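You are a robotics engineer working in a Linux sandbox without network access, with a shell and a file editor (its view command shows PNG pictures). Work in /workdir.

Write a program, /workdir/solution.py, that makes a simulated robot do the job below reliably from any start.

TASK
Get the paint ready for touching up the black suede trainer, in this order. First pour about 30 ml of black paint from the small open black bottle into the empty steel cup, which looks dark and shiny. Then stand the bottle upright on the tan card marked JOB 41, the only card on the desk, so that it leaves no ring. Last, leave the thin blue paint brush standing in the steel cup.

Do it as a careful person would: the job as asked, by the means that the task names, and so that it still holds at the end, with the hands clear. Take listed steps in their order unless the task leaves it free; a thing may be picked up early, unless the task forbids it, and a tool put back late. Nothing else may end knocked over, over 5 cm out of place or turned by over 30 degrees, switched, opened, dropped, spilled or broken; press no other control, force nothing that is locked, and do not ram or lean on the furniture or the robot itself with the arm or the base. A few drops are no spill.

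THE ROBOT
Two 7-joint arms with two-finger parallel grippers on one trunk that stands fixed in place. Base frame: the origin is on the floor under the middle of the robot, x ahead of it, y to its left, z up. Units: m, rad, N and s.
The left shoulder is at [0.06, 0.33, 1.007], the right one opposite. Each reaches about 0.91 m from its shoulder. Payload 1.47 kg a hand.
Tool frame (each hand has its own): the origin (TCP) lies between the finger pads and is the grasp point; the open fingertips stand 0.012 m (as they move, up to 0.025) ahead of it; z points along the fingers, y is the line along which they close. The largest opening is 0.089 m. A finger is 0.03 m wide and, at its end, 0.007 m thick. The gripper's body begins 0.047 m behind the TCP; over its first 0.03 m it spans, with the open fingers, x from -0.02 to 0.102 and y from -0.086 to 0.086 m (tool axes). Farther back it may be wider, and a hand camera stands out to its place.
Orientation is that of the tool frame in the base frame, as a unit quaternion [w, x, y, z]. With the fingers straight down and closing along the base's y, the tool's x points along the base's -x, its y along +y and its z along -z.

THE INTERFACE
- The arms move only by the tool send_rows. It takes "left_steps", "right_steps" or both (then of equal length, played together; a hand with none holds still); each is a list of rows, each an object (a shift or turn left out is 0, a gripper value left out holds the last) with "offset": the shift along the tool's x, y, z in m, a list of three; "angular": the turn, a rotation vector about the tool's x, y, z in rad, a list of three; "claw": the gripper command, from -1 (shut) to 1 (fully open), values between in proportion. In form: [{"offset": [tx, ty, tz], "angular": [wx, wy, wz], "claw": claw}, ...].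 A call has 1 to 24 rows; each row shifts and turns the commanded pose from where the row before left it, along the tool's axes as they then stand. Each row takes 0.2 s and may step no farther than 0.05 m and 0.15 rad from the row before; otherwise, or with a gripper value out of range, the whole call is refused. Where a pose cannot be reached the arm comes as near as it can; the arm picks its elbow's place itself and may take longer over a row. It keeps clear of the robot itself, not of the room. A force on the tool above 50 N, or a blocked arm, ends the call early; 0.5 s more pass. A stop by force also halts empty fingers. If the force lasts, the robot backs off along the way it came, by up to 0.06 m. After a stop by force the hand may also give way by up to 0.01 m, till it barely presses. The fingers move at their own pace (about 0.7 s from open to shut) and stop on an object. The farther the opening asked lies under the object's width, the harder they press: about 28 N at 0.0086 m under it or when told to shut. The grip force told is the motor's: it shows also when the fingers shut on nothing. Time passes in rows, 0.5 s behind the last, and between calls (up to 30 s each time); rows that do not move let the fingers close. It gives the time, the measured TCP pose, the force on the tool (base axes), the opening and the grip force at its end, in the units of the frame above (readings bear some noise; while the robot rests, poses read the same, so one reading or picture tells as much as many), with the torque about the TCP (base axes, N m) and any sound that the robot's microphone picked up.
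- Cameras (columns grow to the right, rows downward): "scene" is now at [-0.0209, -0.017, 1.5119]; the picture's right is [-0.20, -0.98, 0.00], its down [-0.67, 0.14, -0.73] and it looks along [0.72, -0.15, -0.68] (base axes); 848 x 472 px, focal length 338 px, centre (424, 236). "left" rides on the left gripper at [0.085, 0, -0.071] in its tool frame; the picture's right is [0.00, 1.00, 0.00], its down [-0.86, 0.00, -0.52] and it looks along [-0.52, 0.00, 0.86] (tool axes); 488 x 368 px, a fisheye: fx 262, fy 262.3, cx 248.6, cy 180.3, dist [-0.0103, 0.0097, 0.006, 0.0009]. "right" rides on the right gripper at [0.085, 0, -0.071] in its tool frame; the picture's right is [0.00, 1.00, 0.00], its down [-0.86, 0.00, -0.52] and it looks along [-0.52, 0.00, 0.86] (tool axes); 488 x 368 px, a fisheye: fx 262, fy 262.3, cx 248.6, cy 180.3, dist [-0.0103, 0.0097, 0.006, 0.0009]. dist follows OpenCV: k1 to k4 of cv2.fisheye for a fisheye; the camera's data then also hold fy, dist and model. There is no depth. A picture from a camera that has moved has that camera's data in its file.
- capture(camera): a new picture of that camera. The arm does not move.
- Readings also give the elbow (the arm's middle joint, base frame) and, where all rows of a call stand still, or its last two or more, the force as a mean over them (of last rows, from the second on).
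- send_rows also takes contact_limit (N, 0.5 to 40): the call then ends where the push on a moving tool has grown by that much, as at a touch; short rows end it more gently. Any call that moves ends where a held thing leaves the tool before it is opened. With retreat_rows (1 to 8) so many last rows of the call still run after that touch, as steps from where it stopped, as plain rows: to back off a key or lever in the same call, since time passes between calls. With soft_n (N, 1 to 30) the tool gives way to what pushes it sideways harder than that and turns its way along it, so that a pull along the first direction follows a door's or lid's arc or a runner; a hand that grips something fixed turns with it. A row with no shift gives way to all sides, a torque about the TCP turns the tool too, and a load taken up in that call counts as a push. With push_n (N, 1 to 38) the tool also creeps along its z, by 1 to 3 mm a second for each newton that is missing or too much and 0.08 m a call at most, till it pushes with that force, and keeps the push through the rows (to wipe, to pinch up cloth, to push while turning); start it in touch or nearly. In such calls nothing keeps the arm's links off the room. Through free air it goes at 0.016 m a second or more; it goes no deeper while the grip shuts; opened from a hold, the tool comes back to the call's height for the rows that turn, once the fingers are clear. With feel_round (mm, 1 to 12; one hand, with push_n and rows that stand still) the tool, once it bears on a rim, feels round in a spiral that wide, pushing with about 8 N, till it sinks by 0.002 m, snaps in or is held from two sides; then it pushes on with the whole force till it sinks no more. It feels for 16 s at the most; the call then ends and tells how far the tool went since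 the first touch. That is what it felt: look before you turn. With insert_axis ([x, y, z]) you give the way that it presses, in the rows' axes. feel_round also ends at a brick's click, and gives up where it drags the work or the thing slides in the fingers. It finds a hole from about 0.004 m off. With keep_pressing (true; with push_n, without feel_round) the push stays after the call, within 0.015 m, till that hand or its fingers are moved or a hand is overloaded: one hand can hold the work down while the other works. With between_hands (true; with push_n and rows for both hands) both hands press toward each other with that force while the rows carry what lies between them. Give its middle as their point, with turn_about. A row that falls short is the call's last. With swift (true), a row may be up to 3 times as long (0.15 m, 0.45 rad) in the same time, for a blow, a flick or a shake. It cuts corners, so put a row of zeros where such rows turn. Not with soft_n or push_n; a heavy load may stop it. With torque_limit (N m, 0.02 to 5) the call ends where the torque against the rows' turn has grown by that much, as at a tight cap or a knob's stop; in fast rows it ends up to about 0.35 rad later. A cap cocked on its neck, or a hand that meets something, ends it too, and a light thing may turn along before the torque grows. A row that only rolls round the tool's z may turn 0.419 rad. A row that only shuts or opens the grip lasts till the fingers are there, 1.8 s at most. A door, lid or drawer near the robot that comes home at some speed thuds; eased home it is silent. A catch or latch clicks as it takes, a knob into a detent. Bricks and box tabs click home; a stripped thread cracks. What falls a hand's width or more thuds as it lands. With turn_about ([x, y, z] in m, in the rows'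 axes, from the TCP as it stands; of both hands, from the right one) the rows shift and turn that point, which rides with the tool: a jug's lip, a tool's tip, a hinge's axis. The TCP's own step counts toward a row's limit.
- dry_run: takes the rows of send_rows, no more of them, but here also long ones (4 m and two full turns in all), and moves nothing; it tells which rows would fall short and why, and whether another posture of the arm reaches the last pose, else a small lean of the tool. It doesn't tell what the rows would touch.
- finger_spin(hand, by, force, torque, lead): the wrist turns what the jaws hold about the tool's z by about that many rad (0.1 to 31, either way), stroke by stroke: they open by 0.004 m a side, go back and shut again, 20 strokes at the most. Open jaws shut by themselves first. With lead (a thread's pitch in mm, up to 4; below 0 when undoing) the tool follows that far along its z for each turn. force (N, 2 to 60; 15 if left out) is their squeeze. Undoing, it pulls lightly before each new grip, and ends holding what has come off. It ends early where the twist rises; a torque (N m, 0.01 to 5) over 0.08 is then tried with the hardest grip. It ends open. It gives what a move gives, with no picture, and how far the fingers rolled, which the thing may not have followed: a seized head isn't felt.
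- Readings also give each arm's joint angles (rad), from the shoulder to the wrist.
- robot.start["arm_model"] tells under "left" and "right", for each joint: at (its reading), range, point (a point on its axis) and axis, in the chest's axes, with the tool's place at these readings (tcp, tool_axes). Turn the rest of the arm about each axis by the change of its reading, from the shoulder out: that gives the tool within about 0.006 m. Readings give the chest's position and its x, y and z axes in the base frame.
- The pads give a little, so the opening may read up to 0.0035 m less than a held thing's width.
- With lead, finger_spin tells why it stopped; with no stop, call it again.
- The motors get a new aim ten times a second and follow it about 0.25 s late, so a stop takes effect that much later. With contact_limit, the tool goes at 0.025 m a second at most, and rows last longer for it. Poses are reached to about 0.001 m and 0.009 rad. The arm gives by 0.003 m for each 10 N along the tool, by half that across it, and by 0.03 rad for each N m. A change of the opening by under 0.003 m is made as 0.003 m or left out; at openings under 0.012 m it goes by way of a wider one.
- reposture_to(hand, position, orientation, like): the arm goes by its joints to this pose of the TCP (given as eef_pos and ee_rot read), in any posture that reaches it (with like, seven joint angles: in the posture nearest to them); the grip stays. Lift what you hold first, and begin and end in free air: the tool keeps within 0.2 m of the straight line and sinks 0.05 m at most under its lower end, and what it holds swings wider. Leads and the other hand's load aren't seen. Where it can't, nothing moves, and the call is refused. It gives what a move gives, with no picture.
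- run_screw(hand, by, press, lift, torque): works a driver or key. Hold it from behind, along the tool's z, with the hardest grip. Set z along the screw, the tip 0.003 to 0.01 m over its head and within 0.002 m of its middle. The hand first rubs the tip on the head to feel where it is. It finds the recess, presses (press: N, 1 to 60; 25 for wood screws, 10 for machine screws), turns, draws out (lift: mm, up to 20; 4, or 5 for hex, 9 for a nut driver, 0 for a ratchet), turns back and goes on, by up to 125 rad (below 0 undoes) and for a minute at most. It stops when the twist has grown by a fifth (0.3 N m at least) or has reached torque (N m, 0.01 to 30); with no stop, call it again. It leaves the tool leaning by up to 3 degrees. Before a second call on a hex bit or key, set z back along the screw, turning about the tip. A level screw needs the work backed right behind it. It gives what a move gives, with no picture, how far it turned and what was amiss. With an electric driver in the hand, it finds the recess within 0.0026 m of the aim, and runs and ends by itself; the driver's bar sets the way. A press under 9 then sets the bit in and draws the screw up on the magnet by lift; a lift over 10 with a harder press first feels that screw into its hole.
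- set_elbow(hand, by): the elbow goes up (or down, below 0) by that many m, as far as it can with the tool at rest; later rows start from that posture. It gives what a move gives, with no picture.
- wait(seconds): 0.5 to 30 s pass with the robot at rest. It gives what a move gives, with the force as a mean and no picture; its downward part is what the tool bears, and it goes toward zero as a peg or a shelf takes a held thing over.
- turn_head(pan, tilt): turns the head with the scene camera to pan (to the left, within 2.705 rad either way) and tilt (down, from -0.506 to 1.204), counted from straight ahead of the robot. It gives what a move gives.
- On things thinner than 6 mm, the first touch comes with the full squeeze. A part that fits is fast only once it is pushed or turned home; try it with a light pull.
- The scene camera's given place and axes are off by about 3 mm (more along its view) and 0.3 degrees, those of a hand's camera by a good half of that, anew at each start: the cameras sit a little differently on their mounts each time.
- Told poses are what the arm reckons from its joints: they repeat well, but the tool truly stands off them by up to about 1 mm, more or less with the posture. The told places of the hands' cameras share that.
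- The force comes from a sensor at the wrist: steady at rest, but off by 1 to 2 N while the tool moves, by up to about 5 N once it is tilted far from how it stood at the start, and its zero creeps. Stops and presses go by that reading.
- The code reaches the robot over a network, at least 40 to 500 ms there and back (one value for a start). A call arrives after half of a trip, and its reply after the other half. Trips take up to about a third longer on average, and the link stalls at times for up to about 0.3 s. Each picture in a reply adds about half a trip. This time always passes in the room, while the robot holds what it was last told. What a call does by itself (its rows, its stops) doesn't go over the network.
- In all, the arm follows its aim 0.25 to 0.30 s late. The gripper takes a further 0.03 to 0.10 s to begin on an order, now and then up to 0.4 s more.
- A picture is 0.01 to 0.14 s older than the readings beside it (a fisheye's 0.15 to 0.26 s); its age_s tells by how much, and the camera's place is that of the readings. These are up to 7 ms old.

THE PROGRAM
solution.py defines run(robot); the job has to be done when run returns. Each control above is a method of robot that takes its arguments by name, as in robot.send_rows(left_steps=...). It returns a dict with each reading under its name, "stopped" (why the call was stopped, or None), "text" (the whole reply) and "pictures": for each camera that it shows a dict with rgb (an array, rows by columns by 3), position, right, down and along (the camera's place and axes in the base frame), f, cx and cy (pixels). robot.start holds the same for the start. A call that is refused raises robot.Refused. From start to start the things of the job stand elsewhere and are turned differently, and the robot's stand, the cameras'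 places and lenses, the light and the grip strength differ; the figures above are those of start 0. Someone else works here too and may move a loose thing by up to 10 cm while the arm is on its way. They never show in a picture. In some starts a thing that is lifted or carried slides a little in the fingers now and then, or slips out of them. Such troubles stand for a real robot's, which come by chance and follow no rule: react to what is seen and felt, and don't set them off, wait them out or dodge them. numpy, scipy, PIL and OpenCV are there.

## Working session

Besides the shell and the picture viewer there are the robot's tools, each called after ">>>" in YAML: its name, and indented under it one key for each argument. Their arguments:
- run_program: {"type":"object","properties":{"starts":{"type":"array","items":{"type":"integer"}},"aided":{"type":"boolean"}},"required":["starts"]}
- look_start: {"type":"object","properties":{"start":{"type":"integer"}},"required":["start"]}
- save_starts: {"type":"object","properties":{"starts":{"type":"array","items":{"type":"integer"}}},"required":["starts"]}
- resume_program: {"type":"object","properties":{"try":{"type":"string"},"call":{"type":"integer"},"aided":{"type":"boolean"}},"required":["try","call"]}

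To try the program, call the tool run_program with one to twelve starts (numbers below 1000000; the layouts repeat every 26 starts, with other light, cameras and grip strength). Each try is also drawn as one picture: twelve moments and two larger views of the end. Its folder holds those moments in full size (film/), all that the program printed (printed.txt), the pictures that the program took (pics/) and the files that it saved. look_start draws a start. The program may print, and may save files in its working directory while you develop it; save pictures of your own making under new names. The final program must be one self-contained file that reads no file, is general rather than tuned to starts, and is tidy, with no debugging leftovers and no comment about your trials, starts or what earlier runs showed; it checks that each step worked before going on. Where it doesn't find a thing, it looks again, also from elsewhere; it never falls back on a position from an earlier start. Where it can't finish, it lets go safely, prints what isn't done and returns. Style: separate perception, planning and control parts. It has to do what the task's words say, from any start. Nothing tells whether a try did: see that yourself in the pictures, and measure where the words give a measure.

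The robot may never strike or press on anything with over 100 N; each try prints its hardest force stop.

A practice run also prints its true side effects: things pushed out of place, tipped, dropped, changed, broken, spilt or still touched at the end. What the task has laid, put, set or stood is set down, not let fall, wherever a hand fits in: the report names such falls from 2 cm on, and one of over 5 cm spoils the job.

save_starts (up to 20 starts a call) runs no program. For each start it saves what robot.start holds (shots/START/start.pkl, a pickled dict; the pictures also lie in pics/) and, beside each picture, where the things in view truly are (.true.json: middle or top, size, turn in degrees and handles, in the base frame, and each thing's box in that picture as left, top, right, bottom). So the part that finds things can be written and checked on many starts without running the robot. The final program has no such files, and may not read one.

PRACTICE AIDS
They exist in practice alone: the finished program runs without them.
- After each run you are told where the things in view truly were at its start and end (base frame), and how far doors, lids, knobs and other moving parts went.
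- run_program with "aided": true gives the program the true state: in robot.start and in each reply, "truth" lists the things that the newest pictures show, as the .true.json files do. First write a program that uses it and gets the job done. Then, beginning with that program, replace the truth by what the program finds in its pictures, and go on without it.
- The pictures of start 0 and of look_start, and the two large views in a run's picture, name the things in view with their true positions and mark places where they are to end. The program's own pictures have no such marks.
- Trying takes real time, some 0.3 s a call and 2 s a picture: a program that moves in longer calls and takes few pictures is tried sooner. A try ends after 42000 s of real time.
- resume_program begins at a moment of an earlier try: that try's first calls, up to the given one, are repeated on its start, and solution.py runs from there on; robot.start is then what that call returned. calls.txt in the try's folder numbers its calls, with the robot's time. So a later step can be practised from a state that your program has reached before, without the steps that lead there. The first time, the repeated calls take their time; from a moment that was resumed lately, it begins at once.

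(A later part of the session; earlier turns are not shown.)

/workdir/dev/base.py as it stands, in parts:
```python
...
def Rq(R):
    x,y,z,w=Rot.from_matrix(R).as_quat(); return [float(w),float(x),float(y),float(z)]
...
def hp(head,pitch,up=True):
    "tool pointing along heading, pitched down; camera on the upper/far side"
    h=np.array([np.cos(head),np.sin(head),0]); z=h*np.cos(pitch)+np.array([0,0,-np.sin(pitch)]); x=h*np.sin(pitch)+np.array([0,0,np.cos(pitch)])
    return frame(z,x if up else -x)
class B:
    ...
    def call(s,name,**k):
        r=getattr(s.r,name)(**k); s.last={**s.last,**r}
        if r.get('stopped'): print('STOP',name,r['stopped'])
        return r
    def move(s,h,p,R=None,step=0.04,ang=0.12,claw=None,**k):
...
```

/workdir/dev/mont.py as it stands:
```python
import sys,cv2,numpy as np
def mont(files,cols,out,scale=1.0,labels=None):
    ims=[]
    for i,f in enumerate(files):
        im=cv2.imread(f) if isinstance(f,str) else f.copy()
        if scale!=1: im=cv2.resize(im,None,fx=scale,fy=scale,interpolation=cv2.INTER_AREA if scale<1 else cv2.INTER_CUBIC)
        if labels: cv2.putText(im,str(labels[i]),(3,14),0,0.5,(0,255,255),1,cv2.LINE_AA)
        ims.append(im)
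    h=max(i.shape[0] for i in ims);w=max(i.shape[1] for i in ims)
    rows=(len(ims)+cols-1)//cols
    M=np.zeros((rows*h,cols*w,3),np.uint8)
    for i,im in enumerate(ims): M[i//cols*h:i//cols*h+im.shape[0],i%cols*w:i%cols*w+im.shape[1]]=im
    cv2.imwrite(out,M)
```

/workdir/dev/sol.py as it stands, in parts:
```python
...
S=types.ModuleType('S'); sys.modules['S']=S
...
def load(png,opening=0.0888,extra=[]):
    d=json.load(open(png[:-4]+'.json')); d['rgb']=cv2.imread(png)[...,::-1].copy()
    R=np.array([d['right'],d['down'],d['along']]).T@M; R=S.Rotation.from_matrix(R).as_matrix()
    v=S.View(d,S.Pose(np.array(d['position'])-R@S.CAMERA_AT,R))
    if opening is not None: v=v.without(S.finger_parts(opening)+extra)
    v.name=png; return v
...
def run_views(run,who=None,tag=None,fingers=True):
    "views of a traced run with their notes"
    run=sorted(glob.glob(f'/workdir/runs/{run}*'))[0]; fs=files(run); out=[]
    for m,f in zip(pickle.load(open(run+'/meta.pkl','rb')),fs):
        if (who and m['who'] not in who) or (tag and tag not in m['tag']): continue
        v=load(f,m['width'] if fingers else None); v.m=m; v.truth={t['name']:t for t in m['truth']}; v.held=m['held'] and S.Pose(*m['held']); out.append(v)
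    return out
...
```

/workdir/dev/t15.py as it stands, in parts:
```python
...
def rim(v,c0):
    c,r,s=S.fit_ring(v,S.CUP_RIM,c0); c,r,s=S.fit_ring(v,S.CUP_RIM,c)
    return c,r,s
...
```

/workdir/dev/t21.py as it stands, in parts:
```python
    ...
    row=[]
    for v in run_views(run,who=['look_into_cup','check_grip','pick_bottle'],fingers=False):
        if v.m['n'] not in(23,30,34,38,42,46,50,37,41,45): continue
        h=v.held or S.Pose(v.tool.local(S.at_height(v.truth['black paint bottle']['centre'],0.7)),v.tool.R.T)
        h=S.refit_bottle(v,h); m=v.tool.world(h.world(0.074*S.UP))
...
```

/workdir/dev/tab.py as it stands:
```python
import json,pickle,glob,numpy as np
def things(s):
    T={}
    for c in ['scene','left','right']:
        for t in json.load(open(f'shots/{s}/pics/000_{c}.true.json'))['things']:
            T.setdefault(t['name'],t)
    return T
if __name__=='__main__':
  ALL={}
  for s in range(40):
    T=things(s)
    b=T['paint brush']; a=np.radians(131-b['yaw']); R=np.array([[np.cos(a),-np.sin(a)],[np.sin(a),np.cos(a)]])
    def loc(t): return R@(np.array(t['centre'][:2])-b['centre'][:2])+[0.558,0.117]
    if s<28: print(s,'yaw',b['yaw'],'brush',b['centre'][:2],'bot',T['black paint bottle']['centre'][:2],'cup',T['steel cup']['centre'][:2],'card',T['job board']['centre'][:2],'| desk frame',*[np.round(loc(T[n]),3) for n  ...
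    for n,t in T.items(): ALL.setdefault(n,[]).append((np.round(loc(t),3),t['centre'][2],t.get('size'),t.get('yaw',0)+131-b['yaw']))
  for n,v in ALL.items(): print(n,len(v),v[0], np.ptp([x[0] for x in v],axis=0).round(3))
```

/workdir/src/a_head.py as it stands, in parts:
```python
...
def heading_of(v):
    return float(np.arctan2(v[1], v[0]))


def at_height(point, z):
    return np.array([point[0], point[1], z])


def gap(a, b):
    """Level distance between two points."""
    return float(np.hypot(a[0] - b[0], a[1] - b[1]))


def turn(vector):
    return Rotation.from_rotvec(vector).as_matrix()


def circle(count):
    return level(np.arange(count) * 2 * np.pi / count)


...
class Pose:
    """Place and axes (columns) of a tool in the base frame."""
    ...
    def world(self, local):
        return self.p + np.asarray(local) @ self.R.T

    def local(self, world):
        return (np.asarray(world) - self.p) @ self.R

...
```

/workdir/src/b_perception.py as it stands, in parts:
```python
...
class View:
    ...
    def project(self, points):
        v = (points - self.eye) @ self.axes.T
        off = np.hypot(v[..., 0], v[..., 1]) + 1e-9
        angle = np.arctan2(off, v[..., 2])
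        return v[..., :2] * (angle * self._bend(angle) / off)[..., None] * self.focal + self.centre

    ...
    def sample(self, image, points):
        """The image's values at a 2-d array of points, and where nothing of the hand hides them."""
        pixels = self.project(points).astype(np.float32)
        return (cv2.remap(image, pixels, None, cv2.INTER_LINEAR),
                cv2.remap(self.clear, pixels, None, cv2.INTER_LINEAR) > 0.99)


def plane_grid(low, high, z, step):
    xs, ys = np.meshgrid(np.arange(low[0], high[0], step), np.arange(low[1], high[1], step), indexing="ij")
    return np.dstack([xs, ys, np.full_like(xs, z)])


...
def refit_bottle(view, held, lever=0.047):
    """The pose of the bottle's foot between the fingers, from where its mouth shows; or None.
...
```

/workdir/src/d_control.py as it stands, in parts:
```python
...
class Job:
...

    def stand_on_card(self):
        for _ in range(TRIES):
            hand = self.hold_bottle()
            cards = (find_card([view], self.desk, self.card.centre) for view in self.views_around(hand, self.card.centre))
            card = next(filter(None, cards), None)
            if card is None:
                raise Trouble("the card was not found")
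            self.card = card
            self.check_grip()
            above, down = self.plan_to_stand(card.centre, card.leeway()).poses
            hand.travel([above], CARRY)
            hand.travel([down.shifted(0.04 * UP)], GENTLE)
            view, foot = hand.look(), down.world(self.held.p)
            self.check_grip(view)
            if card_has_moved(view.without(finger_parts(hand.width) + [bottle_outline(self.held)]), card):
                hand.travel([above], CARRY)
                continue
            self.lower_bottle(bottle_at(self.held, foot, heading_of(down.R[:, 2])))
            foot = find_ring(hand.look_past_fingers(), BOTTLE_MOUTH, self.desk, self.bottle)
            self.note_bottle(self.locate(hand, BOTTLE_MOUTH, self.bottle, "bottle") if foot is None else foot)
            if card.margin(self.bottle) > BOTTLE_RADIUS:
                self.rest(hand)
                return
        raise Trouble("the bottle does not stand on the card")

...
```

View /workdir/dev/m.png

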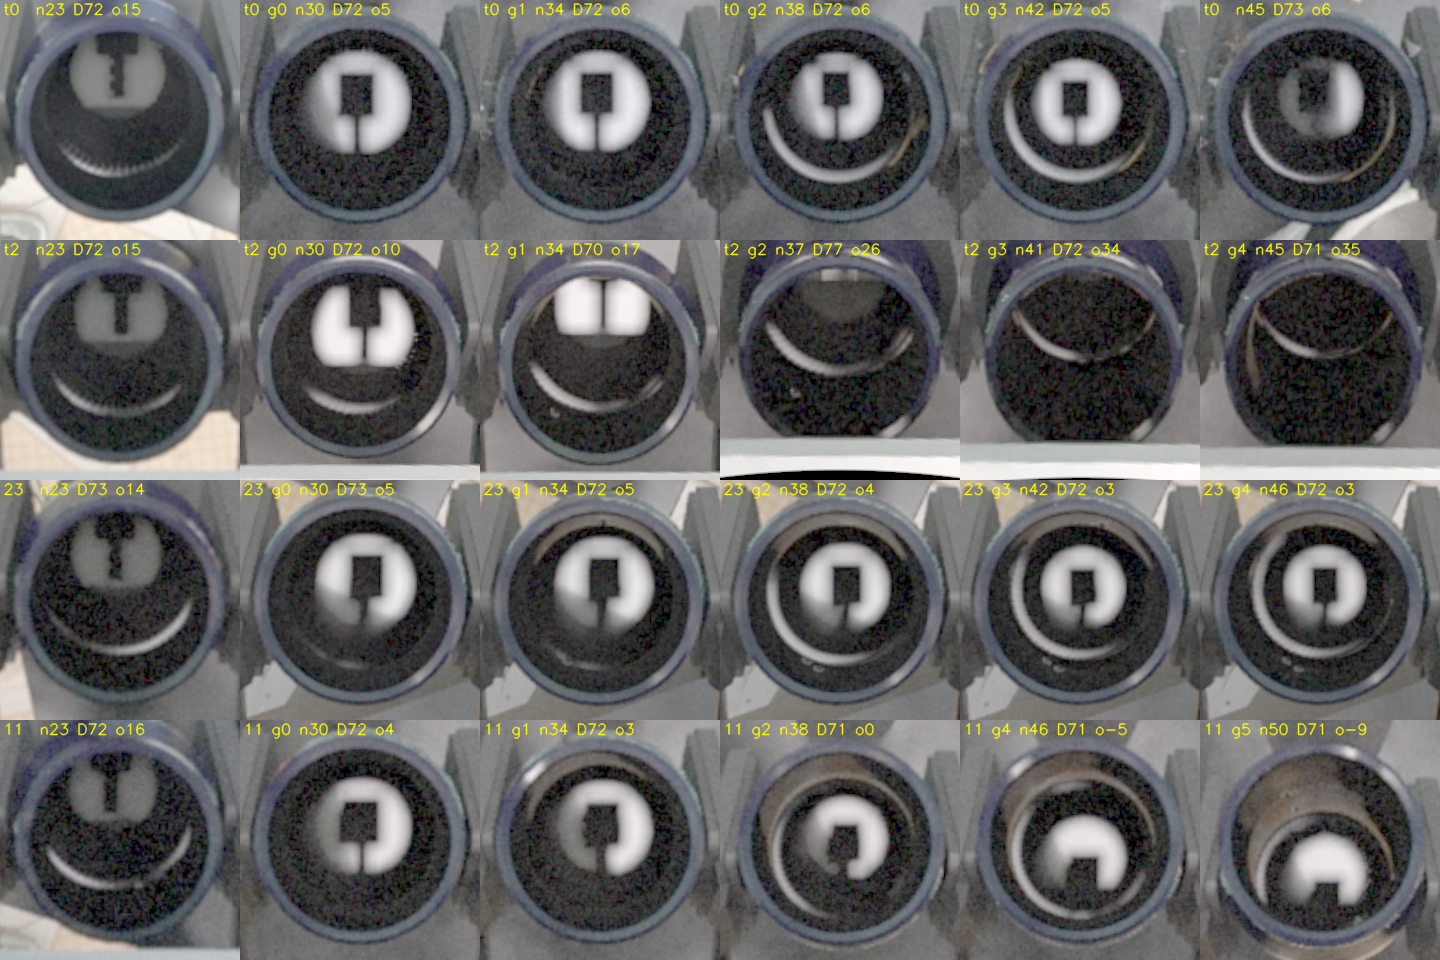

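```bash
cd /workdir; cat > dev/t22.py <<'E'
from t15 import *
from scipy import ndimage, optimize
def edges(v,m,cen,r0,r1,img,sign):
    sp=S.circle(72); rs=np.arange(r0,r1,0.00005)
    P=cen+sp[:,None]*rs[None,:,None]
    a=cv2.remap(img,v.project(P).astype(np.float32),None,cv2.INTER_CUBIC)
    g=sign*ndimage.gaussian_filter1d(a,5,axis=1,order=1)
    return sp,rs,a,g
for run in sys.argv[1:]:
    for v in run_views(run,who=['look_into_cup','check_grip','pick_bottle','pour','stand_on_card'],fingers=False):
        if v.held is None and v.m['who']!='pick_bottle': continue
        if 'black paint bottle' not in v.truth: continue
        T=np.array(v.truth['black paint bottle']['centre'])
        h=v.held or S.Pose(v.tool.local(S.at_height(T,0.7)),v.tool.R.T)
        if v.held is None and np.linalg.norm(h.p)>0.06: continue
        h=S.refit_bottle(v,h)
        if h is None: continue
        m=v.tool.world(h.world(0.074*S.UP)); D=v.eye[2]-m[2]; o=S.at_height(v.eye-m,0)
        img=v.rgb.mean(2)
        best=[]
        for d in np.arange(0.012,0.07,0.0002):
            k=D/(D+2*d); cen=m+o*(1-k)
            sp,rs,a,g=edges(v,m,cen,0.015*k-0.001,0.015*k+0.001,np.sqrt(img),-1)
            ins=np.linalg.norm((cen+sp*0.015*k-m)[:,:2],axis=1)<0.0135
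            best.append((g[ins,20].sum(),d))
        d=max(best)[1]
        # free fit of the disc
        k=D/(D+2*d); cen=m+o*(1-k)
        for it in range(3):
            sp,rs,a,g=edges(v,m,cen,0.015*k-0.0015,0.015*k+0.0015,img,-1)
            r=rs[g.argmax(1)]; w=g.max(1); ins=(np.linalg.norm((cen+sp*r[:,None]-m)[:,:2],axis=1)<0.0135)&(w>0.12*np.percentile(w,90))
            if ins.sum()<8: break
            f=optimize.least_squares(lambda x:(r-x[0]-sp[:,:2]@x[1:])[ins]*1000,[0.015*k,0,0],loss='cauchy',f_scale=0.1,x_scale=0.001).x
            cen=cen+np.append(f[1:],0); k=f[0]/0.015
        d2=(D/k-D)/2
        # arc
        k2=D/(D+d2); cen2=m+o*(1-k2)
        sp,rs,a,g=edges(v,m,cen2,0.015*k+0.002,0.019,img,-1)
        P=cen2+sp[:,None]*rs[None,:,None]; ins=np.linalg.norm((P-m)[...,:2],axis=2)<0.0138
        prof=(a*ins).sum(0)/np.maximum(ins.sum(0),10); prof=ndimage.gaussian_filter1d(prof,2)
        gp=-((g*ins).sum(0)/np.maximum(ins.sum(0),10)); 
        print(run[-2:],v.m['n'],v.m['tag'][:3].ljust(3),f"D{D*1000:.1f} o{np.linalg.norm(o)*1000:.1f} d{d*1000:.1f} free d{d2*1000:.1f} off{np.round((cen-m-o*(1-k))[:2]*1000,1)} arc peak {rs[prof.argmax()]/k2*1000:.1f} ({prof.max():.0f}) outer {rs[gp.argmin()]/k2*1000:.1f}")
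E
python3 dev/t22.py 011_start0 011_start2 011_start23 011_start11 2>&1 | tail -70
```

```text
t0 22     D71.6 o15.7 d34.6 free d32.8 off[ 0.7 -0.3] arc peak 20.1 (29) outer 20.7
t0 23     D71.8 o15.4 d34.6 free d33.5 off[ 0.5 -0.1] arc peak 20.4 (27) outer 21.1
t0 24     D71.6 o14.9 d33.2 free d33.0 off[0.3 0. ] arc peak 20.3 (36) outer 21.1
t0 26     D72.0 o5.7 d32.6 free d29.9 off[ 0.4 -0.6] arc peak 19.5 (5) outer 20.2
t0 27     D72.1 o5.1 d23.2 free d29.8 off[ 0.4 -0.6] arc peak 19.2 (4) outer 21.5
t0 29     D72.8 o5.0 d23.8 free d28.4 off[ 0.1 -0.7] arc peak 18.5 (7) outer 18.9
t0 30 g0  D72.2 o5.5 d26.6 free d29.1 off[ 0.3 -0.5] arc peak 18.4 (6) outer 19.1
t0 34 g1  D72.2 o5.7 d28.4 free d29.2 off[ 0.4 -0.2] arc peak 18.5 (7) outer 20.4
t0 38 g2  D72.2 o6.2 d38.4 free d40.0 off[ 0.5 -0.4] arc peak 18.8 (44) outer 19.6
t0 42 g3  D72.3 o4.8 d38.0 free d40.2 off[ 0.3 -0.1] arc peak 17.9 (40) outer 19.1
t0 45     D72.7 o5.7 d39.0 free d43.7 off[ 0.3 -0.5] arc peak 19.8 (42) outer 20.6
t0 46     D72.2 o5.2 d38.6 free d43.8 off[ 0.3 -0.5] arc peak 19.3 (36) outer 20.0
t2 22     D71.9 o15.6 d35.6 free d34.6 off[ 0.5 -0.5] arc peak 20.5 (25) outer 21.2
t2 23     D71.7 o15.5 d34.8 free d34.9 off[ 0.2 -0.2] arc peak 20.7 (29) outer 21.4
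t2 24     D71.1 o15.9 d35.6 free d40.3 off[-1.2 -1. ] arc peak 21.7 (35) outer 23.2
t2 26     D71.7 o6.4 d28.4 free d30.3 off[ 0.3 -0.5] arc peak 18.8 (7) outer 19.7
t2 27     D72.0 o6.1 d28.2 free d30.0 off[ 0.3 -0.5] arc peak 18.9 (6) outer 19.5
t2 29     D71.6 o6.8 d28.4 free d28.0 off[ 0.3 -0.4] arc peak 18.2 (6) outer 20.3
t2 30 g0  D72.2 o10.3 d28.2 free d29.2 off[ 0.3 -0.3] arc peak 16.3 (19) outer 17.1
t2 34 g1  D69.8 o16.9 d31.8 free d32.3 off[ 0.4 -0.3] arc peak 19.7 (43) outer 20.5
t2 37 g2  D77.0 o26.5 d15.0 free d3.0 off[ 7.6 -5.3] arc peak 16.5 (0) outer 16.5
t2 41 g3  D72.4 o34.0 d15.0 free d6.9 off[ 5.2 -4.3] arc peak 18.3 (2) outer 17.5
t2 45 g4  D71.4 o35.3 d15.2 free d8.0 off[ 4.7 -3.7] arc peak 17.1 (2) outer 19.0
t2 48     D71.1 o39.7 d20.8 free d4.3 off[13.9 -4.3] arc peak 16.7 (200) outer 17.0
t2 49     D72.3 o52.2 d15.0 free d12.2 off[2.8 0.8] arc peak 16.6 (2) outer 19.7
23 22     D73.3 o15.0 d38.2 free d37.3 off[0.9 0.1] arc peak 20.2 (48) outer 21.0
23 23     D72.8 o14.4 d37.8 free d37.9 off[0.3 0.1] arc peak 20.5 (42) outer 21.4
23 24     D71.6 o13.8 d27.6 free d37.1 off[-0.5 -1.2] arc peak 20.3 (37) outer 21.3
23 26     D72.1 o5.4 d32.2 free d34.2 off[ 0.6 -0.6] arc peak 18.9 (6) outer 14.7
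23 27     D72.3 o5.5 d32.6 free d33.5 off[ 0.5 -0.5] arc peak 18.8 (6) outer 14.7
23 29     D72.3 o5.9 d30.6 free d33.8 off[ 0.5 -0.1] arc peak 19.1 (5) outer 19.7
23 30 g0  D72.8 o5.3 d28.2 free d30.9 off[ 0.5 -0.4] arc peak 18.3 (7) outer 18.8
23 34 g1  D71.8 o4.9 d28.6 free d34.2 off[ 0.5 -0.3] arc peak 17.7 (13) outer 20.0
23 38 g2  D71.9 o4.0 d35.0 free d37.7 off[ 0.1 -0.1] arc peak 18.0 (43) outer 19.0
23 42 g3  D71.9 o3.5 d40.2 free d42.6 off[ 0.2 -0. ] arc peak 17.1 (33) outer 18.4
23 46 g4  D71.9 o3.8 d41.6 free d44.4 off[ 0.2 -0.1] arc peak 17.6 (32) outer 18.7
23 49     D72.4 o4.0 d42.2 free d47.7 off[ 0.  -0.6] arc peak 18.3 (25) outer 20.0
23 50     D72.9 o4.7 d46.2 free d47.7 off[ 0.3 -0.4] arc peak 19.1 (39) outer 20.0
11 22     D72.4 o16.4 d40.4 free d37.6 off[ 1.  -0.5] arc peak 20.1 (50) outer 20.9
11 23     D71.6 o15.9 d40.6 free d39.4 off[ 0.4 -0.1] arc peak 20.8 (40) outer 21.6
11 24     D72.6 o16.7 d37.0 free d32.0 off[ 2.6 -0.4] arc peak 18.2 (38) outer 19.1
11 26     D71.0 o4.2 d29.8 free d33.9 off[ 0.5 -0.4] arc peak 19.0 (6) outer 20.7
11 27     D71.5 o4.5 d25.2 free d33.7 off[ 0.5 -0.6] arc peak 19.2 (5) outer 22.3
11 29     D72.0 o4.4 d27.0 free d33.7 off[ 0.3 -0.6] arc peak 19.4 (6) outer 20.0
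11 30 g0  D72.0 o3.8 d28.6 free d33.3 off[ 0.4 -0.5] arc peak 19.1 (6) outer 20.8
11 34 g1  D71.5 o3.6 d27.8 free d33.0 off[ 0.  -0.6] arc peak 17.6 (11) outer 19.3
11 38 g2  D71.0 o1.5 d37.8 free d44.4 off[-0.  -0.5] arc peak 18.3 (22) outer 22.0
11 42 g3  D70.8 o5.0 d42.2 free d45.2 off[-0.2 -0.3] arc peak 18.2 (40) outer 19.0
11 46 g4  D70.8 o5.0 d42.6 free d45.3 off[-0.3 -0.3] arc peak 18.1 (40) outer 18.8
11 50 g5  D70.8 o9.2 d48.6 free d50.8 off[-0.3 -0.3] arc peak 18.7 (26) outer 21.9
11 53     D69.9 o16.4 d55.8 free d50.8 off[-1.3 -0.5] arc peak 19.0 (25) outer 19.8
11 54     D69.4 o16.5 d53.2 free d49.9 off[-0.8  0.3] arc peak 18.4 (35) outer 19.4
```

```bash
cd /workdir; cat dev/base.py | head -70; tail -75 runs/011_start0/calls.txt | cut -c1-150 | head -50; grep -n "VIEW 4[4-9]\|VIEW 5" runs/011_start0/log.txt | cut -c1-220
```

```text
import numpy as np, pickle, cv2
from scipy.spatial.transform import Rotation as Rot
def qR(q): return Rot.from_quat([q[1],q[2],q[3],q[0]]).as_matrix()
def Rq(R):
    x,y,z,w=Rot.from_matrix(R).as_quat(); return [float(w),float(x),float(y),float(z)]
def unit(v): v=np.asarray(v,float); return v/np.linalg.norm(v)
def frame(z,xh):
    z=unit(z); x=unit(np.asarray(xh,float)-z*np.dot(xh,z)); return np.c_[x,np.cross(z,x),z]
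def hp(head,pitch,up=True):
    "tool pointing along heading, pitched down; camera on the upper/far side"
    h=np.array([np.cos(head),np.sin(head),0]); z=h*np.cos(pitch)+np.array([0,0,-np.sin(pitch)]); x=h*np.sin(pitch)+np.array([0,0,np.cos(pitch)])
    return frame(z,x if up else -x)
class B:
    def __init__(s,robot): s.r=robot; s.last=robot.start
    def pose(s,h): return np.array(s.last[h+'_eef_pos']),qR(s.last[h+'_ee_rot'])
    def call(s,name,**k):
        r=getattr(s.r,name)(**k); s.last={**s.last,**r}
        if r.get('stopped'): print('STOP',name,r['stopped'])
        return r
    def move(s,h,p,R=None,step=0.04,ang=0.12,claw=None,**k):
        p0,R0=s.pose(h); R=R0 if R is None else R; p=np.asarray(p,float)
        rv=Rot.from_matrix(R0.T@R).as_rotvec()
        n=int(max(1,np.ceil(np.linalg.norm(p-p0)/step),np.ceil(np.linalg.norm(rv)/ang)))
        rows=[]
        for i in range(n):
            Ri=R0@Rot.from_rotvec(rv*i/n).as_matrix()
            row={'offset':(Ri.T@(p-p0)/n).tolist(),'angular':(rv/n).tolist()}
            if claw is not None: row['claw']=claw
            rows.append(row)
        for i in range(0,n,24): r=s.call('send_rows',**{h+'_steps':rows[i:i+24]},**k)
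        p1,R1=s.pose(h)
        print('move',h,p.round(3),'err',(p1-p).round(4),round(Rot.from_matrix(R1.T@R).magnitude(),4),'t',r['time_s'],'q',r[h+'_joint angles'])
        return r
125 259.8 s wait
126 259.9 s capture
127 262.6 s send_rows
128 262.9 s capture
129 263.3 s dry_run
130 265.6 s send_rows
131 268.4 s send_rows
132 268.6 s capture
133 272.2 s send_rows
134 275.3 s send_rows
135 279.9 s wait
136 280.0 s capture
137 282.6 s send_rows
138 284.7 s wait
139 287.8 s send_rows
140 290.8 s send_rows
141 291.0 s dry_run
142 293.5 s send_rows
143 296.1 s send_rows
144 298.8 s wait
145 298.9 s capture
146 301.6 s send_rows
147 301.8 s capture
148 302.1 s dry_run
149 305.5 s send_rows
150 305.7 s capture
151 306.0 s capture
152 306.3 s dry_run
153 308.8 s send_rows
154 312.7 s send_rows
155 312.8 s capture
156 314.4 s send_rows
157 316.4 s send_rows
158 319.7 s send_rows
159 321.1 s wait
160 322.2 s send_rows
161 325.5 s send_rows
162 325.6 s capture
163 327.7 s send_rows
164 331.1 s send_rows
165 335.2 s reposture_to
166 336.8 s dry_run
167 341.6 s send_rows
168 341.8 s capture
169 342.4 s dry_run
170 346.5 s send_rows
171 347.8 s send_rows
172 350.1 s send_rows
173 350.2 s capture
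174 351.6 s send_rows
6:  VIEW 5 left survey 
207:  VIEW 44 right views_around  black paint bottle[0.703, -0.105, 0.902]t1 steel cup[0.73, -0.335, 0.746]t0 paint brush[0.558, 0.117, 0.712]t22
209:  VIEW 45 right check_grip  black paint bottle[0.703, -0.106, 0.902]t1 steel cup[0.73, -0.335, 0.746]t0 paint brush[0.558, 0.117, 0.712]t22
214:  VIEW 46 right stand_on_card  black paint bottle[0.829, -0.114, 0.781]t0 steel cup[0.73, -0.335, 0.746]t0 paint brush[0.558, 0.117, 0.712]t22
223:  VIEW 47 right stand_on_card  black paint bottle[0.828, -0.114, 0.739]t0 steel cup[0.73, -0.335, 0.746]t0 paint brush[0.558, 0.117, 0.712]t22
232:  VIEW 48 right views_around  black paint bottle[0.828, -0.114, 0.739]t0 steel cup[0.73, -0.335, 0.746]t0 paint brush[0.558, 0.117, 0.712]t22
238:  VIEW 49 right pick_brush  black paint bottle[0.828, -0.114, 0.739]t0 steel cup[0.73, -0.335, 0.746]t0 paint brush[0.558, 0.117, 0.712]t22
246:  VIEW 50 right trav b black paint bottle[0.828, -0.114, 0.739]t0 steel cup[0.73, -0.335, 0.746]t0 paint brush[0.555, 0.116, 0.729]t24
248:  VIEW 51 right trav b black paint bottle[0.828, -0.114, 0.739]t0 steel cup[0.73, -0.335, 0.746]t0 paint brush[0.557, 0.116, 0.848]t24
252:  VIEW 52 right trav b black paint bottle[0.828, -0.114, 0.739]t0 steel cup[0.73, -0.335, 0.746]t0 paint brush[0.752, -0.343, 0.967]t77
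254:  VIEW 53 right trav b black paint bottle[0.828, -0.114, 0.739]t0 steel cup[0.73, -0.335, 0.746]t0 paint brush[0.752, -0.343, 0.932]t78
257:  VIEW 54 right trav b black paint bottle[0.828, -0.114, 0.739]t0 steel cup[0.73, -0.335, 0.746]t0 paint brush[0.743, -0.34, 0.794]t77
260:  VIEW 55 right trav b black paint bottle[0.828, -0.114, 0.739]t0 steel cup[0.73, -0.335, 0.746]t0 paint brush[0.747, -0.341, 0.788]t65
262:  VIEW 56 right trav b black paint bottle[0.828, -0.114, 0.739]t0 steel cup[0.73, -0.335, 0.746]t0 paint brush[0.747, -0.341, 0.788]t65
```

View /workdir/runs/011_start0/film.png

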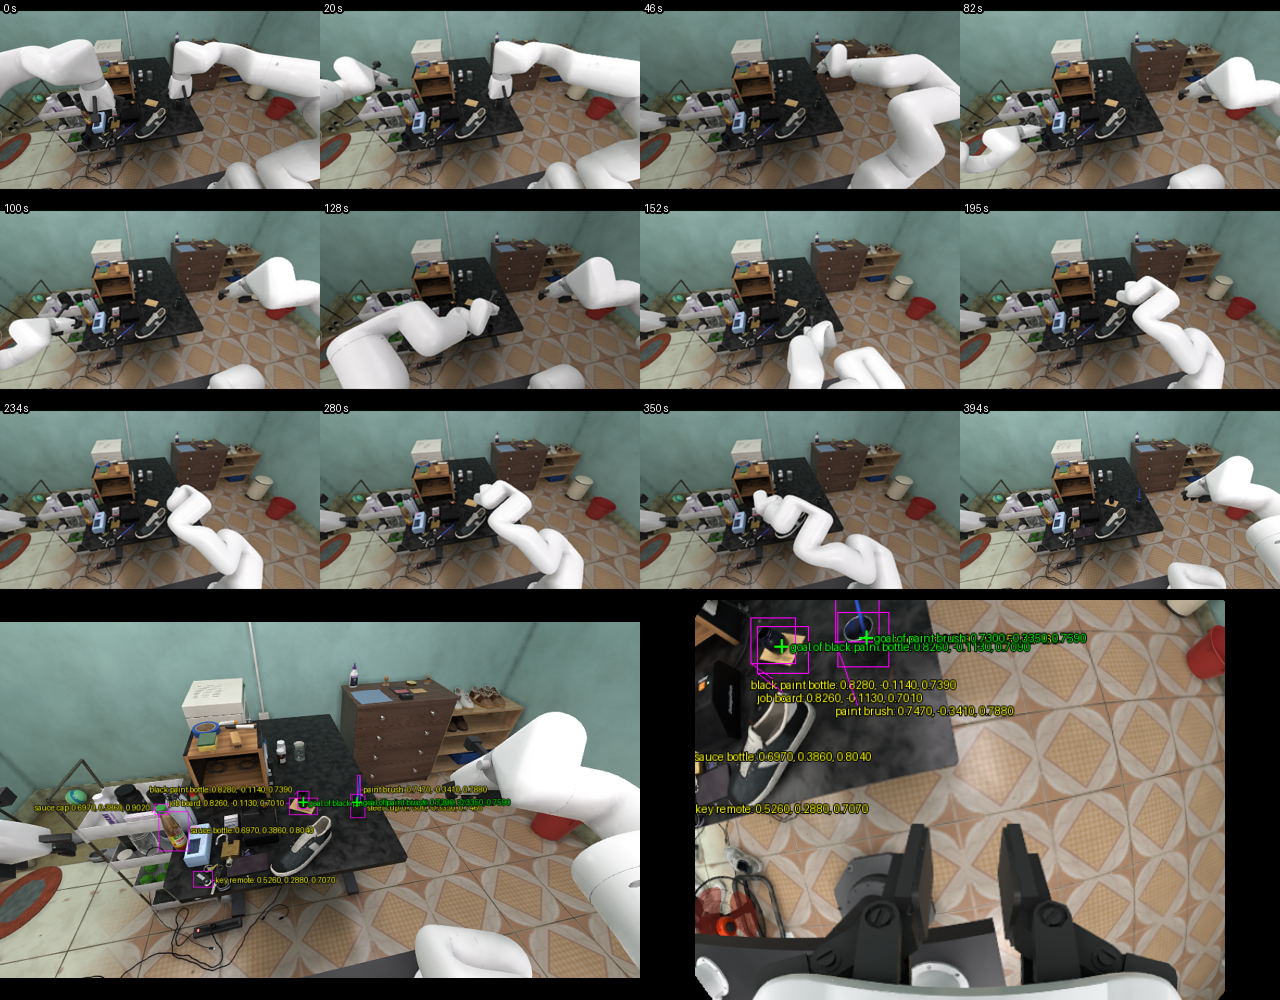

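```bash
cd /workdir; cp solution.py dev/solution_011.py; cat dev/base.py > solution.py; cat >> solution.py <<'E'

CAM=np.array([0.085,0,-0.071])
def run(robot):
    b=B(robot); cup=np.array([0.73,-0.335,0.792]); f=np.arctan2(cup[1]+0.33,cup[0]-0.06)
    def go(head,pitch,off,H,c=cup,look=True,**k):
        R=hp(head,np.radians(pitch)); e=c+np.array([-off*np.cos(head),-off*np.sin(head),H])
        b.move('right',e-R@CAM,R,claw=1.0,**k)
        if look: b.call('wait',seconds=0.5); b.call('capture',camera='right')
    R=hp(0,np.radians(50))
    b.call('reposture_to',hand='right',position=[0.55,-0.35,1.05],orientation=Rq(R),like=[0,0,0,1.8,0,0.8,0])
    for head in (0.0,0.8,-0.7):
        go(head,48,0.0,0.2,look=False)
        for off,H in ((0,0.12),(0,0.065),(0.022,0.065),(0.045,0.065),(0.065,0.112),(0.09,0.18)):
            go(head,48,off,H,step=0.02)
        go(head,48,0.0,0.2,look=False)
    go(0.6,12,0.13,0.2,look=False); go(0.6,12,0.13,0.045,step=0.02); go(0.6,12,0.13,0.2,look=False)
E
echo ok
```

```text
ok
```

>>> run_program:
  starts: [0]
  aided: true

```text
start 0: the program ran to its end; ended at 73 s after 66 calls; force stops 0; side effects: none; picture: runs/012_start0/film.png
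truly, at the start (base frame, m): black paint bottle middle [0.544, 0.384, 0.737], turned 101.0 degrees; steel cup middle [0.73, -0.335, 0.746], turned 158.0 degrees; job board middle [0.826, -0.113, 0.701], turned 148.0 degrees; paint brush middle [0.558, 0.117, 0.712], turned 131.0 degrees; suede trainer middle [0.569, -0.075, 0.756], turned 125.0 degrees; black paint cap middle [0.49, 0.215, 0.709], turned 15.0 degrees
truly, at the end (base frame, m): black paint bottle middle [0.544, 0.384, 0.737], turned 101.0 degrees; steel cup middle [0.73, -0.335, 0.746], turned 158.0 degrees; job board middle [0.826, -0.113, 0.701], turned 148.0 degrees; paint brush middle [0.558, 0.117, 0.712], turned 131.0 degrees; suede trainer middle [0.569, -0.075, 0.756], turned 125.0 degrees; black paint cap middle [0.49, 0.215, 0.709], turned 15.0 degrees; ticket button middle [0.754, 0.048, 0.801], slid to -0.0 (shut 0.0, open 0.002)
truly, parts that move: ticket button slides from 0 (shut) to 2 (open) mm: -0 at the start, -0 to -0 on the way, -0 at the end
.552]
move right [ 0.719 -0.346  0.882] err [-0.0001  0.0004  0.    ] 0.0053 t 24.2 q [-1.148, 1.1, 1.244, 1.789, -0.7, 0.52, -0.641]
move right [ 0.719 -0.346  0.802] err [ 0.0001  0.0008 -0.0011] 0.0033 t 25.9 q [-1.075, 1.194, 1.096, 1.78, -0.757, 0.387, -0.667]
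move right [ 0.719 -0.346  0.747] err [ 0.     -0.0002  0.0002] 0.004 t 28.5 q [-1.037, 1.293, 1.025, 1.738, -0.82, 0.323, -0.689]
move right [ 0.704 -0.362  0.747] err [0.0007 0.0009 0.0004] 0.0051 t 30.9 q [-1.098, 1.283, 1.035, 1.785, -0.815, 0.333, -0.714]
move right [ 0.688 -0.379  0.747] err [-0.0004 -0.0008  0.0001] 0.004 t 33.3 q [-1.171, 1.272, 1.04, 1.845, -0.82, 0.325, -0.744]
move right [ 0.674 -0.393  0.794] err [-0.0011  0.0002 -0.0006] 0.004 t 35.9 q [-1.276, 1.194, 1.131, 1.923, -0.777, 0.389, -0.749]
move right [ 0.656 -0.411  0.862] err [0.0002 0.0002 0.0003] 0.0025 t 38.7 q [-1.421, 1.117, 1.293, 1.979, -0.714, 0.524, -0.744]
move right [ 0.719 -0.346  0.882] err [ 0.0001 -0.0013  0.0001] 0.0025 t 42.2 q [-1.147, 1.093, 1.239, 1.789, -0.689, 0.52, -0.642]
move right [ 0.718 -0.325  0.882] err [-0.0006  0.001   0.0006] 0.0069 t 45.6 q [0.611, 0.552, -0.595, 1.864, -0.677, 0.377, 1.452]
move right [ 0.718 -0.325  0.802] err [ 0.0006 -0.0002 -0.0006] 0.0035 t 48.1 q [0.628, 0.754, -0.642, 1.847, -0.707, 0.232, 1.593]
move right [ 0.718 -0.325  0.747] err [ 0.0005 -0.0001  0.0004] 0.0067 t 50.7 q [0.641, 0.904, -0.672, 1.81, -0.703, 0.136, 1.676]
move right [ 0.701 -0.311  0.747] err [ 0.     -0.0002  0.0005] 0.005 t 53.2 q [0.716, 0.885, -0.71, 1.873, -0.709, 0.136, 1.721]
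move right [ 0.684 -0.296  0.747] err [ 0.0004  0.0003 -0.0001] 0.0008 t 55.6 q [0.792, 0.869, -0.747, 1.932, -0.717, 0.126, 1.765]
move right [ 0.668 -0.283  0.794] err [-0.0013 -0.0006 -0.0006] 0.0008 t 58.2 q [0.869, 0.714, -0.778, 2.021, -0.731, 0.204, 1.724]
move right [ 0.649 -0.267  0.862] err [ 0.0001 -0.0005  0.0007] 0.0044 t 61.0 q [0.972, 0.49, -0.822, 2.087, -0.75, 0.358, 1.655]
move right [ 0.718 -0.325  0.882] err [-0.0003  0.0008 -0.0005] 0.0044 t 64.4 q [0.681, 0.579, -0.675, 1.874, -0.593, 0.347, 1.396]
move right [ 0.665 -0.379  0.894] err [-0.0003 -0.0011 -0.0001] 0.0063 t 68.3 q [0.159, 1.124, -0.84, 1.785, -0.78, -1.653, 0.773]
move right [ 0.665 -0.379  0.739] err [-0.0002  0.0004  0.0008] 0.0061 t 70.5 q [-0.234, 1.346, -0.293, 1.566, -0.929, -1.44, 0.374]
move right [ 0.665 -0.379  0.894] err [-0.0005  0.0005 -0.0004] 0.0049 t 73.3 q [-0.162, 0.915, -0.393, 1.836, -1.049, -1.401, 0.534]
```

>>> resume_program:
  try: "011_start0"
  call: 165
  aided: true

```text
start 0: the program ran to its end; ended at 411 s after 66 calls; force stops 0; side effects: none; picture: runs/013_start0/film.png
truly, at the start (base frame, m): black paint bottle middle [0.544, 0.384, 0.737], turned 101.0 degrees; steel cup middle [0.73, -0.335, 0.746], turned 158.0 degrees; job board middle [0.826, -0.113, 0.701], turned 148.0 degrees; paint brush middle [0.558, 0.117, 0.712], turned 131.0 degrees; suede trainer middle [0.569, -0.075, 0.756], turned 125.0 degrees; black paint cap middle [0.49, 0.215, 0.709], turned 15.0 degrees
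truly, at the end (base frame, m): black paint bottle middle [0.828, -0.114, 0.739], turned 76.0 degrees; steel cup middle [0.73, -0.335, 0.746], turned 159.0 degrees; job board middle [0.826, -0.113, 0.701], turned 148.0 degrees; paint brush middle [0.558, 0.117, 0.712], turned 131.0 degrees; suede trainer middle [0.569, -0.075, 0.756], turned 125.0 degrees; sauce cap middle [0.697, 0.386, 0.902], turned -78.0 degrees; ticket button middle [0.754, 0.048, 0.801], slid to -0.0 (shut 0.0, open 0.002); key remote middle [0.526, 0.288, 0.707], turned 46.0 degrees; sauce bottle middle [0.697, 0.386, 0.804], turned -78.0 degrees
truly, parts that move: brass key turns from -100 (shut) to 100 (open) degrees: -0 at the start, -0 to -0 on the way, -0 at the end; padlock key turns from 0 (shut) to 90 (open) degrees: -0 at the start, -0 to -0 on the way, -0 at the end; padlock shackle turns from 0 (shut) to -180 (open) degrees: -183.6 at the start, -183.6 to -183.6 on the way, -183.6 at the end; pack lid turns from 0 (shut) to 140 (open) degrees: -0 at the start, -0 to -0 on the way, -0 at the end; ticket button slides from 0 (shut) to 2 (open) mm: -0 at the start, -0 to -0 on the way, -0 at the end; lock button slides from 0 (shut) to 1 (open) mm: -0 at the start, -0 to -0 on the way, -0 at the end; unlock button slides from 0 (shut) to 1 (open) mm: -0 at the start, -0 to -0 on the way, -0 at the end; find button slides from 0 (shut) to 1 (open) mm: -0 at the start, -0 to -0 on the way, -0 at the end
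46  0.882] err [-0.0001  0.0012 -0.0009] 0.0035 t 359.2 q [-1.143, 1.087, 1.23, 1.798, -0.681, 0.501, -0.646]
move right [ 0.719 -0.346  0.802] err [ 0.0002 -0.0008  0.0004] 0.0061 t 361.4 q [-1.082, 1.199, 1.105, 1.778, -0.778, 0.396, -0.654]
move right [ 0.719 -0.346  0.747] err [ 0.     -0.0005  0.0002] 0.0045 t 364.0 q [-1.031, 1.283, 1.018, 1.738, -0.808, 0.321, -0.688]
move right [ 0.704 -0.362  0.747] err [0.     0.0003 0.0002] 0.0078 t 366.5 q [-1.101, 1.283, 1.033, 1.791, -0.808, 0.326, -0.726]
move right [ 0.688 -0.379  0.747] err [ 0.0002 -0.0001 -0.0017] 0.005 t 369.7 q [-1.166, 1.272, 1.035, 1.845, -0.81, 0.318, -0.745]
move right [ 0.674 -0.393  0.794] err [-0.0001  0.0005  0.0007] 0.0061 t 372.3 q [-1.269, 1.178, 1.124, 1.925, -0.766, 0.384, -0.742]
move right [ 0.656 -0.411  0.862] err [0.0002 0.0003 0.0012] 0.0068 t 375.9 q [-1.422, 1.119, 1.297, 1.976, -0.709, 0.527, -0.75]
move right [ 0.719 -0.346  0.882] err [-0.0003 -0.0013 -0.0003] 0.0063 t 379.3 q [-1.147, 1.089, 1.236, 1.792, -0.693, 0.513, -0.644]
move right [ 0.718 -0.325  0.882] err [-0.0005  0.0002 -0.0006] 0.0087 t 382.6 q [0.621, 0.557, -0.611, 1.869, -0.665, 0.365, 1.445]
move right [ 0.718 -0.325  0.802] err [ 0.0005 -0.0006  0.0009] 0.004 t 384.1 q [0.639, 0.754, -0.654, 1.852, -0.689, 0.225, 1.578]
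move right [ 0.718 -0.325  0.747] err [-0.0001  0.0003  0.    ] 0.0032 t 386.8 q [0.649, 0.909, -0.679, 1.813, -0.677, 0.136, 1.662]
move right [ 0.701 -0.311  0.747] err [ 0.0001  0.     -0.0004] 0.0032 t 389.2 q [0.724, 0.892, -0.719, 1.876, -0.686, 0.126, 1.705]
move right [ 0.684 -0.296  0.747] err [0.0009 0.0004 0.0013] 0.0069 t 392.4 q [0.794, 0.867, -0.75, 1.937, -0.689, 0.117, 1.742]
move right [ 0.668 -0.283  0.794] err [-0.0007  0.     -0.001 ] 0.0023 t 395.0 q [0.88, 0.721, -0.789, 2.021, -0.705, 0.199, 1.707]
move right [ 0.649 -0.267  0.862] err [-0.0003  0.0001 -0.0004] 0.0023 t 398.6 q [0.967, 0.492, -0.813, 2.084, -0.757, 0.367, 1.665]
move right [ 0.718 -0.325  0.882] err [ 0.0006  0.0018 -0.0009] 0.0091 t 401.1 q [0.665, 0.578, -0.658, 1.868, -0.592, 0.354, 1.386]
move right [ 0.665 -0.379  0.894] err [-0.0009 -0.0002 -0.0002] 0.0066 t 405.0 q [0.159, 1.122, -0.838, 1.787, -0.782, -1.653, 0.764]
move right [ 0.665 -0.379  0.739] err [-0.     -0.001   0.0024] 0.0033 t 408.1 q [-0.244, 1.34, -0.288, 1.564, -0.941, -1.433, 0.368]
move right [ 0.665 -0.379  0.894] err [-0.0008 -0.0006 -0.0005] 0.0058 t 410.8 q [-0.168, 0.909, -0.387, 1.841, -1.051, -1.395, 0.529]
```

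```bash
cd /workdir; ls runs/012_start0/pics | tr '\n' ' '; echo; ls runs/013_start0/pics | tr '\n' ' '; cat > dev/t23.py <<'E'
from t15 import *
cup=np.array([0.73,-0.335,0.792])
ims=[];lab=[]
for run in ('012_start0','013_start0'):
    fs=sorted(glob.glob(f'runs/{run}/pics/*right.png'))[-19:]
    for f in fs[:12]:
        v=load(f,None); c,r,s=rim(v,cup)
        G=c+S.plane_grid([-0.03]*2,[0.03]*2,0.0,0.06/240)@S.turn(S.heading_of(v.tool.R[:,2])*S.UP).T
        im=(255*(v.sample(v.rgb,G)[0]/255)**0.55).astype(np.uint8)[::-1,::-1,::-1].copy()
        ims.append(im); lab.append(f"H{(v.eye-c)[2]*1000:.0f} o{S.gap(v.eye,c)*1000:.0f} r{r*1000:.2f}")
mont(ims,6,'dev/m.png',1,lab)
E
python3 dev/t23.py
```

```text
000_left.json 000_left.png 000_right.json 000_right.png 000_scene.json 000_scene.png 006_right.json 006_right.png 010_right.json 010_right.png 013_right.json 013_right.png 016_right.json 016_right.png 020_right.json 020_right.png 023_right.json 023_right.png 029_right.json 029_right.png 033_right.json 033_right.png 036_right.json 036_right.png 040_right.json 040_right.png 043_right.json 043_right.png 047_right.json 047_right.png 053_right.json 053_right.png 057_right.json 057_right.png 060_right.json 060_right.png 064_right.json 064_right.png 067_right.json 067_right.png 071_right.json 071_right.png 077_right.json 077_right.png 
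204_right.json 204_right.png 207_right.json 207_right.png 210_right.json 210_right.png 214_right.json 214_right.png 217_right.json 217_right.png 220_right.json 220_right.png 225_right.json 225_right.png 228_right.json 228_right.png 231_right.json 231_right.png 235_right.json 235_right.png 238_right.json 238_right.png 241_right.json 241_right.png 246_right.json 246_right.png 250_right.json 250_right.png 253_right.json 253_right.png 256_right.json 256_right.png 259_right.json 259_right.png 262_right.json 262_right.png 268_right.json 268_right.png 
```

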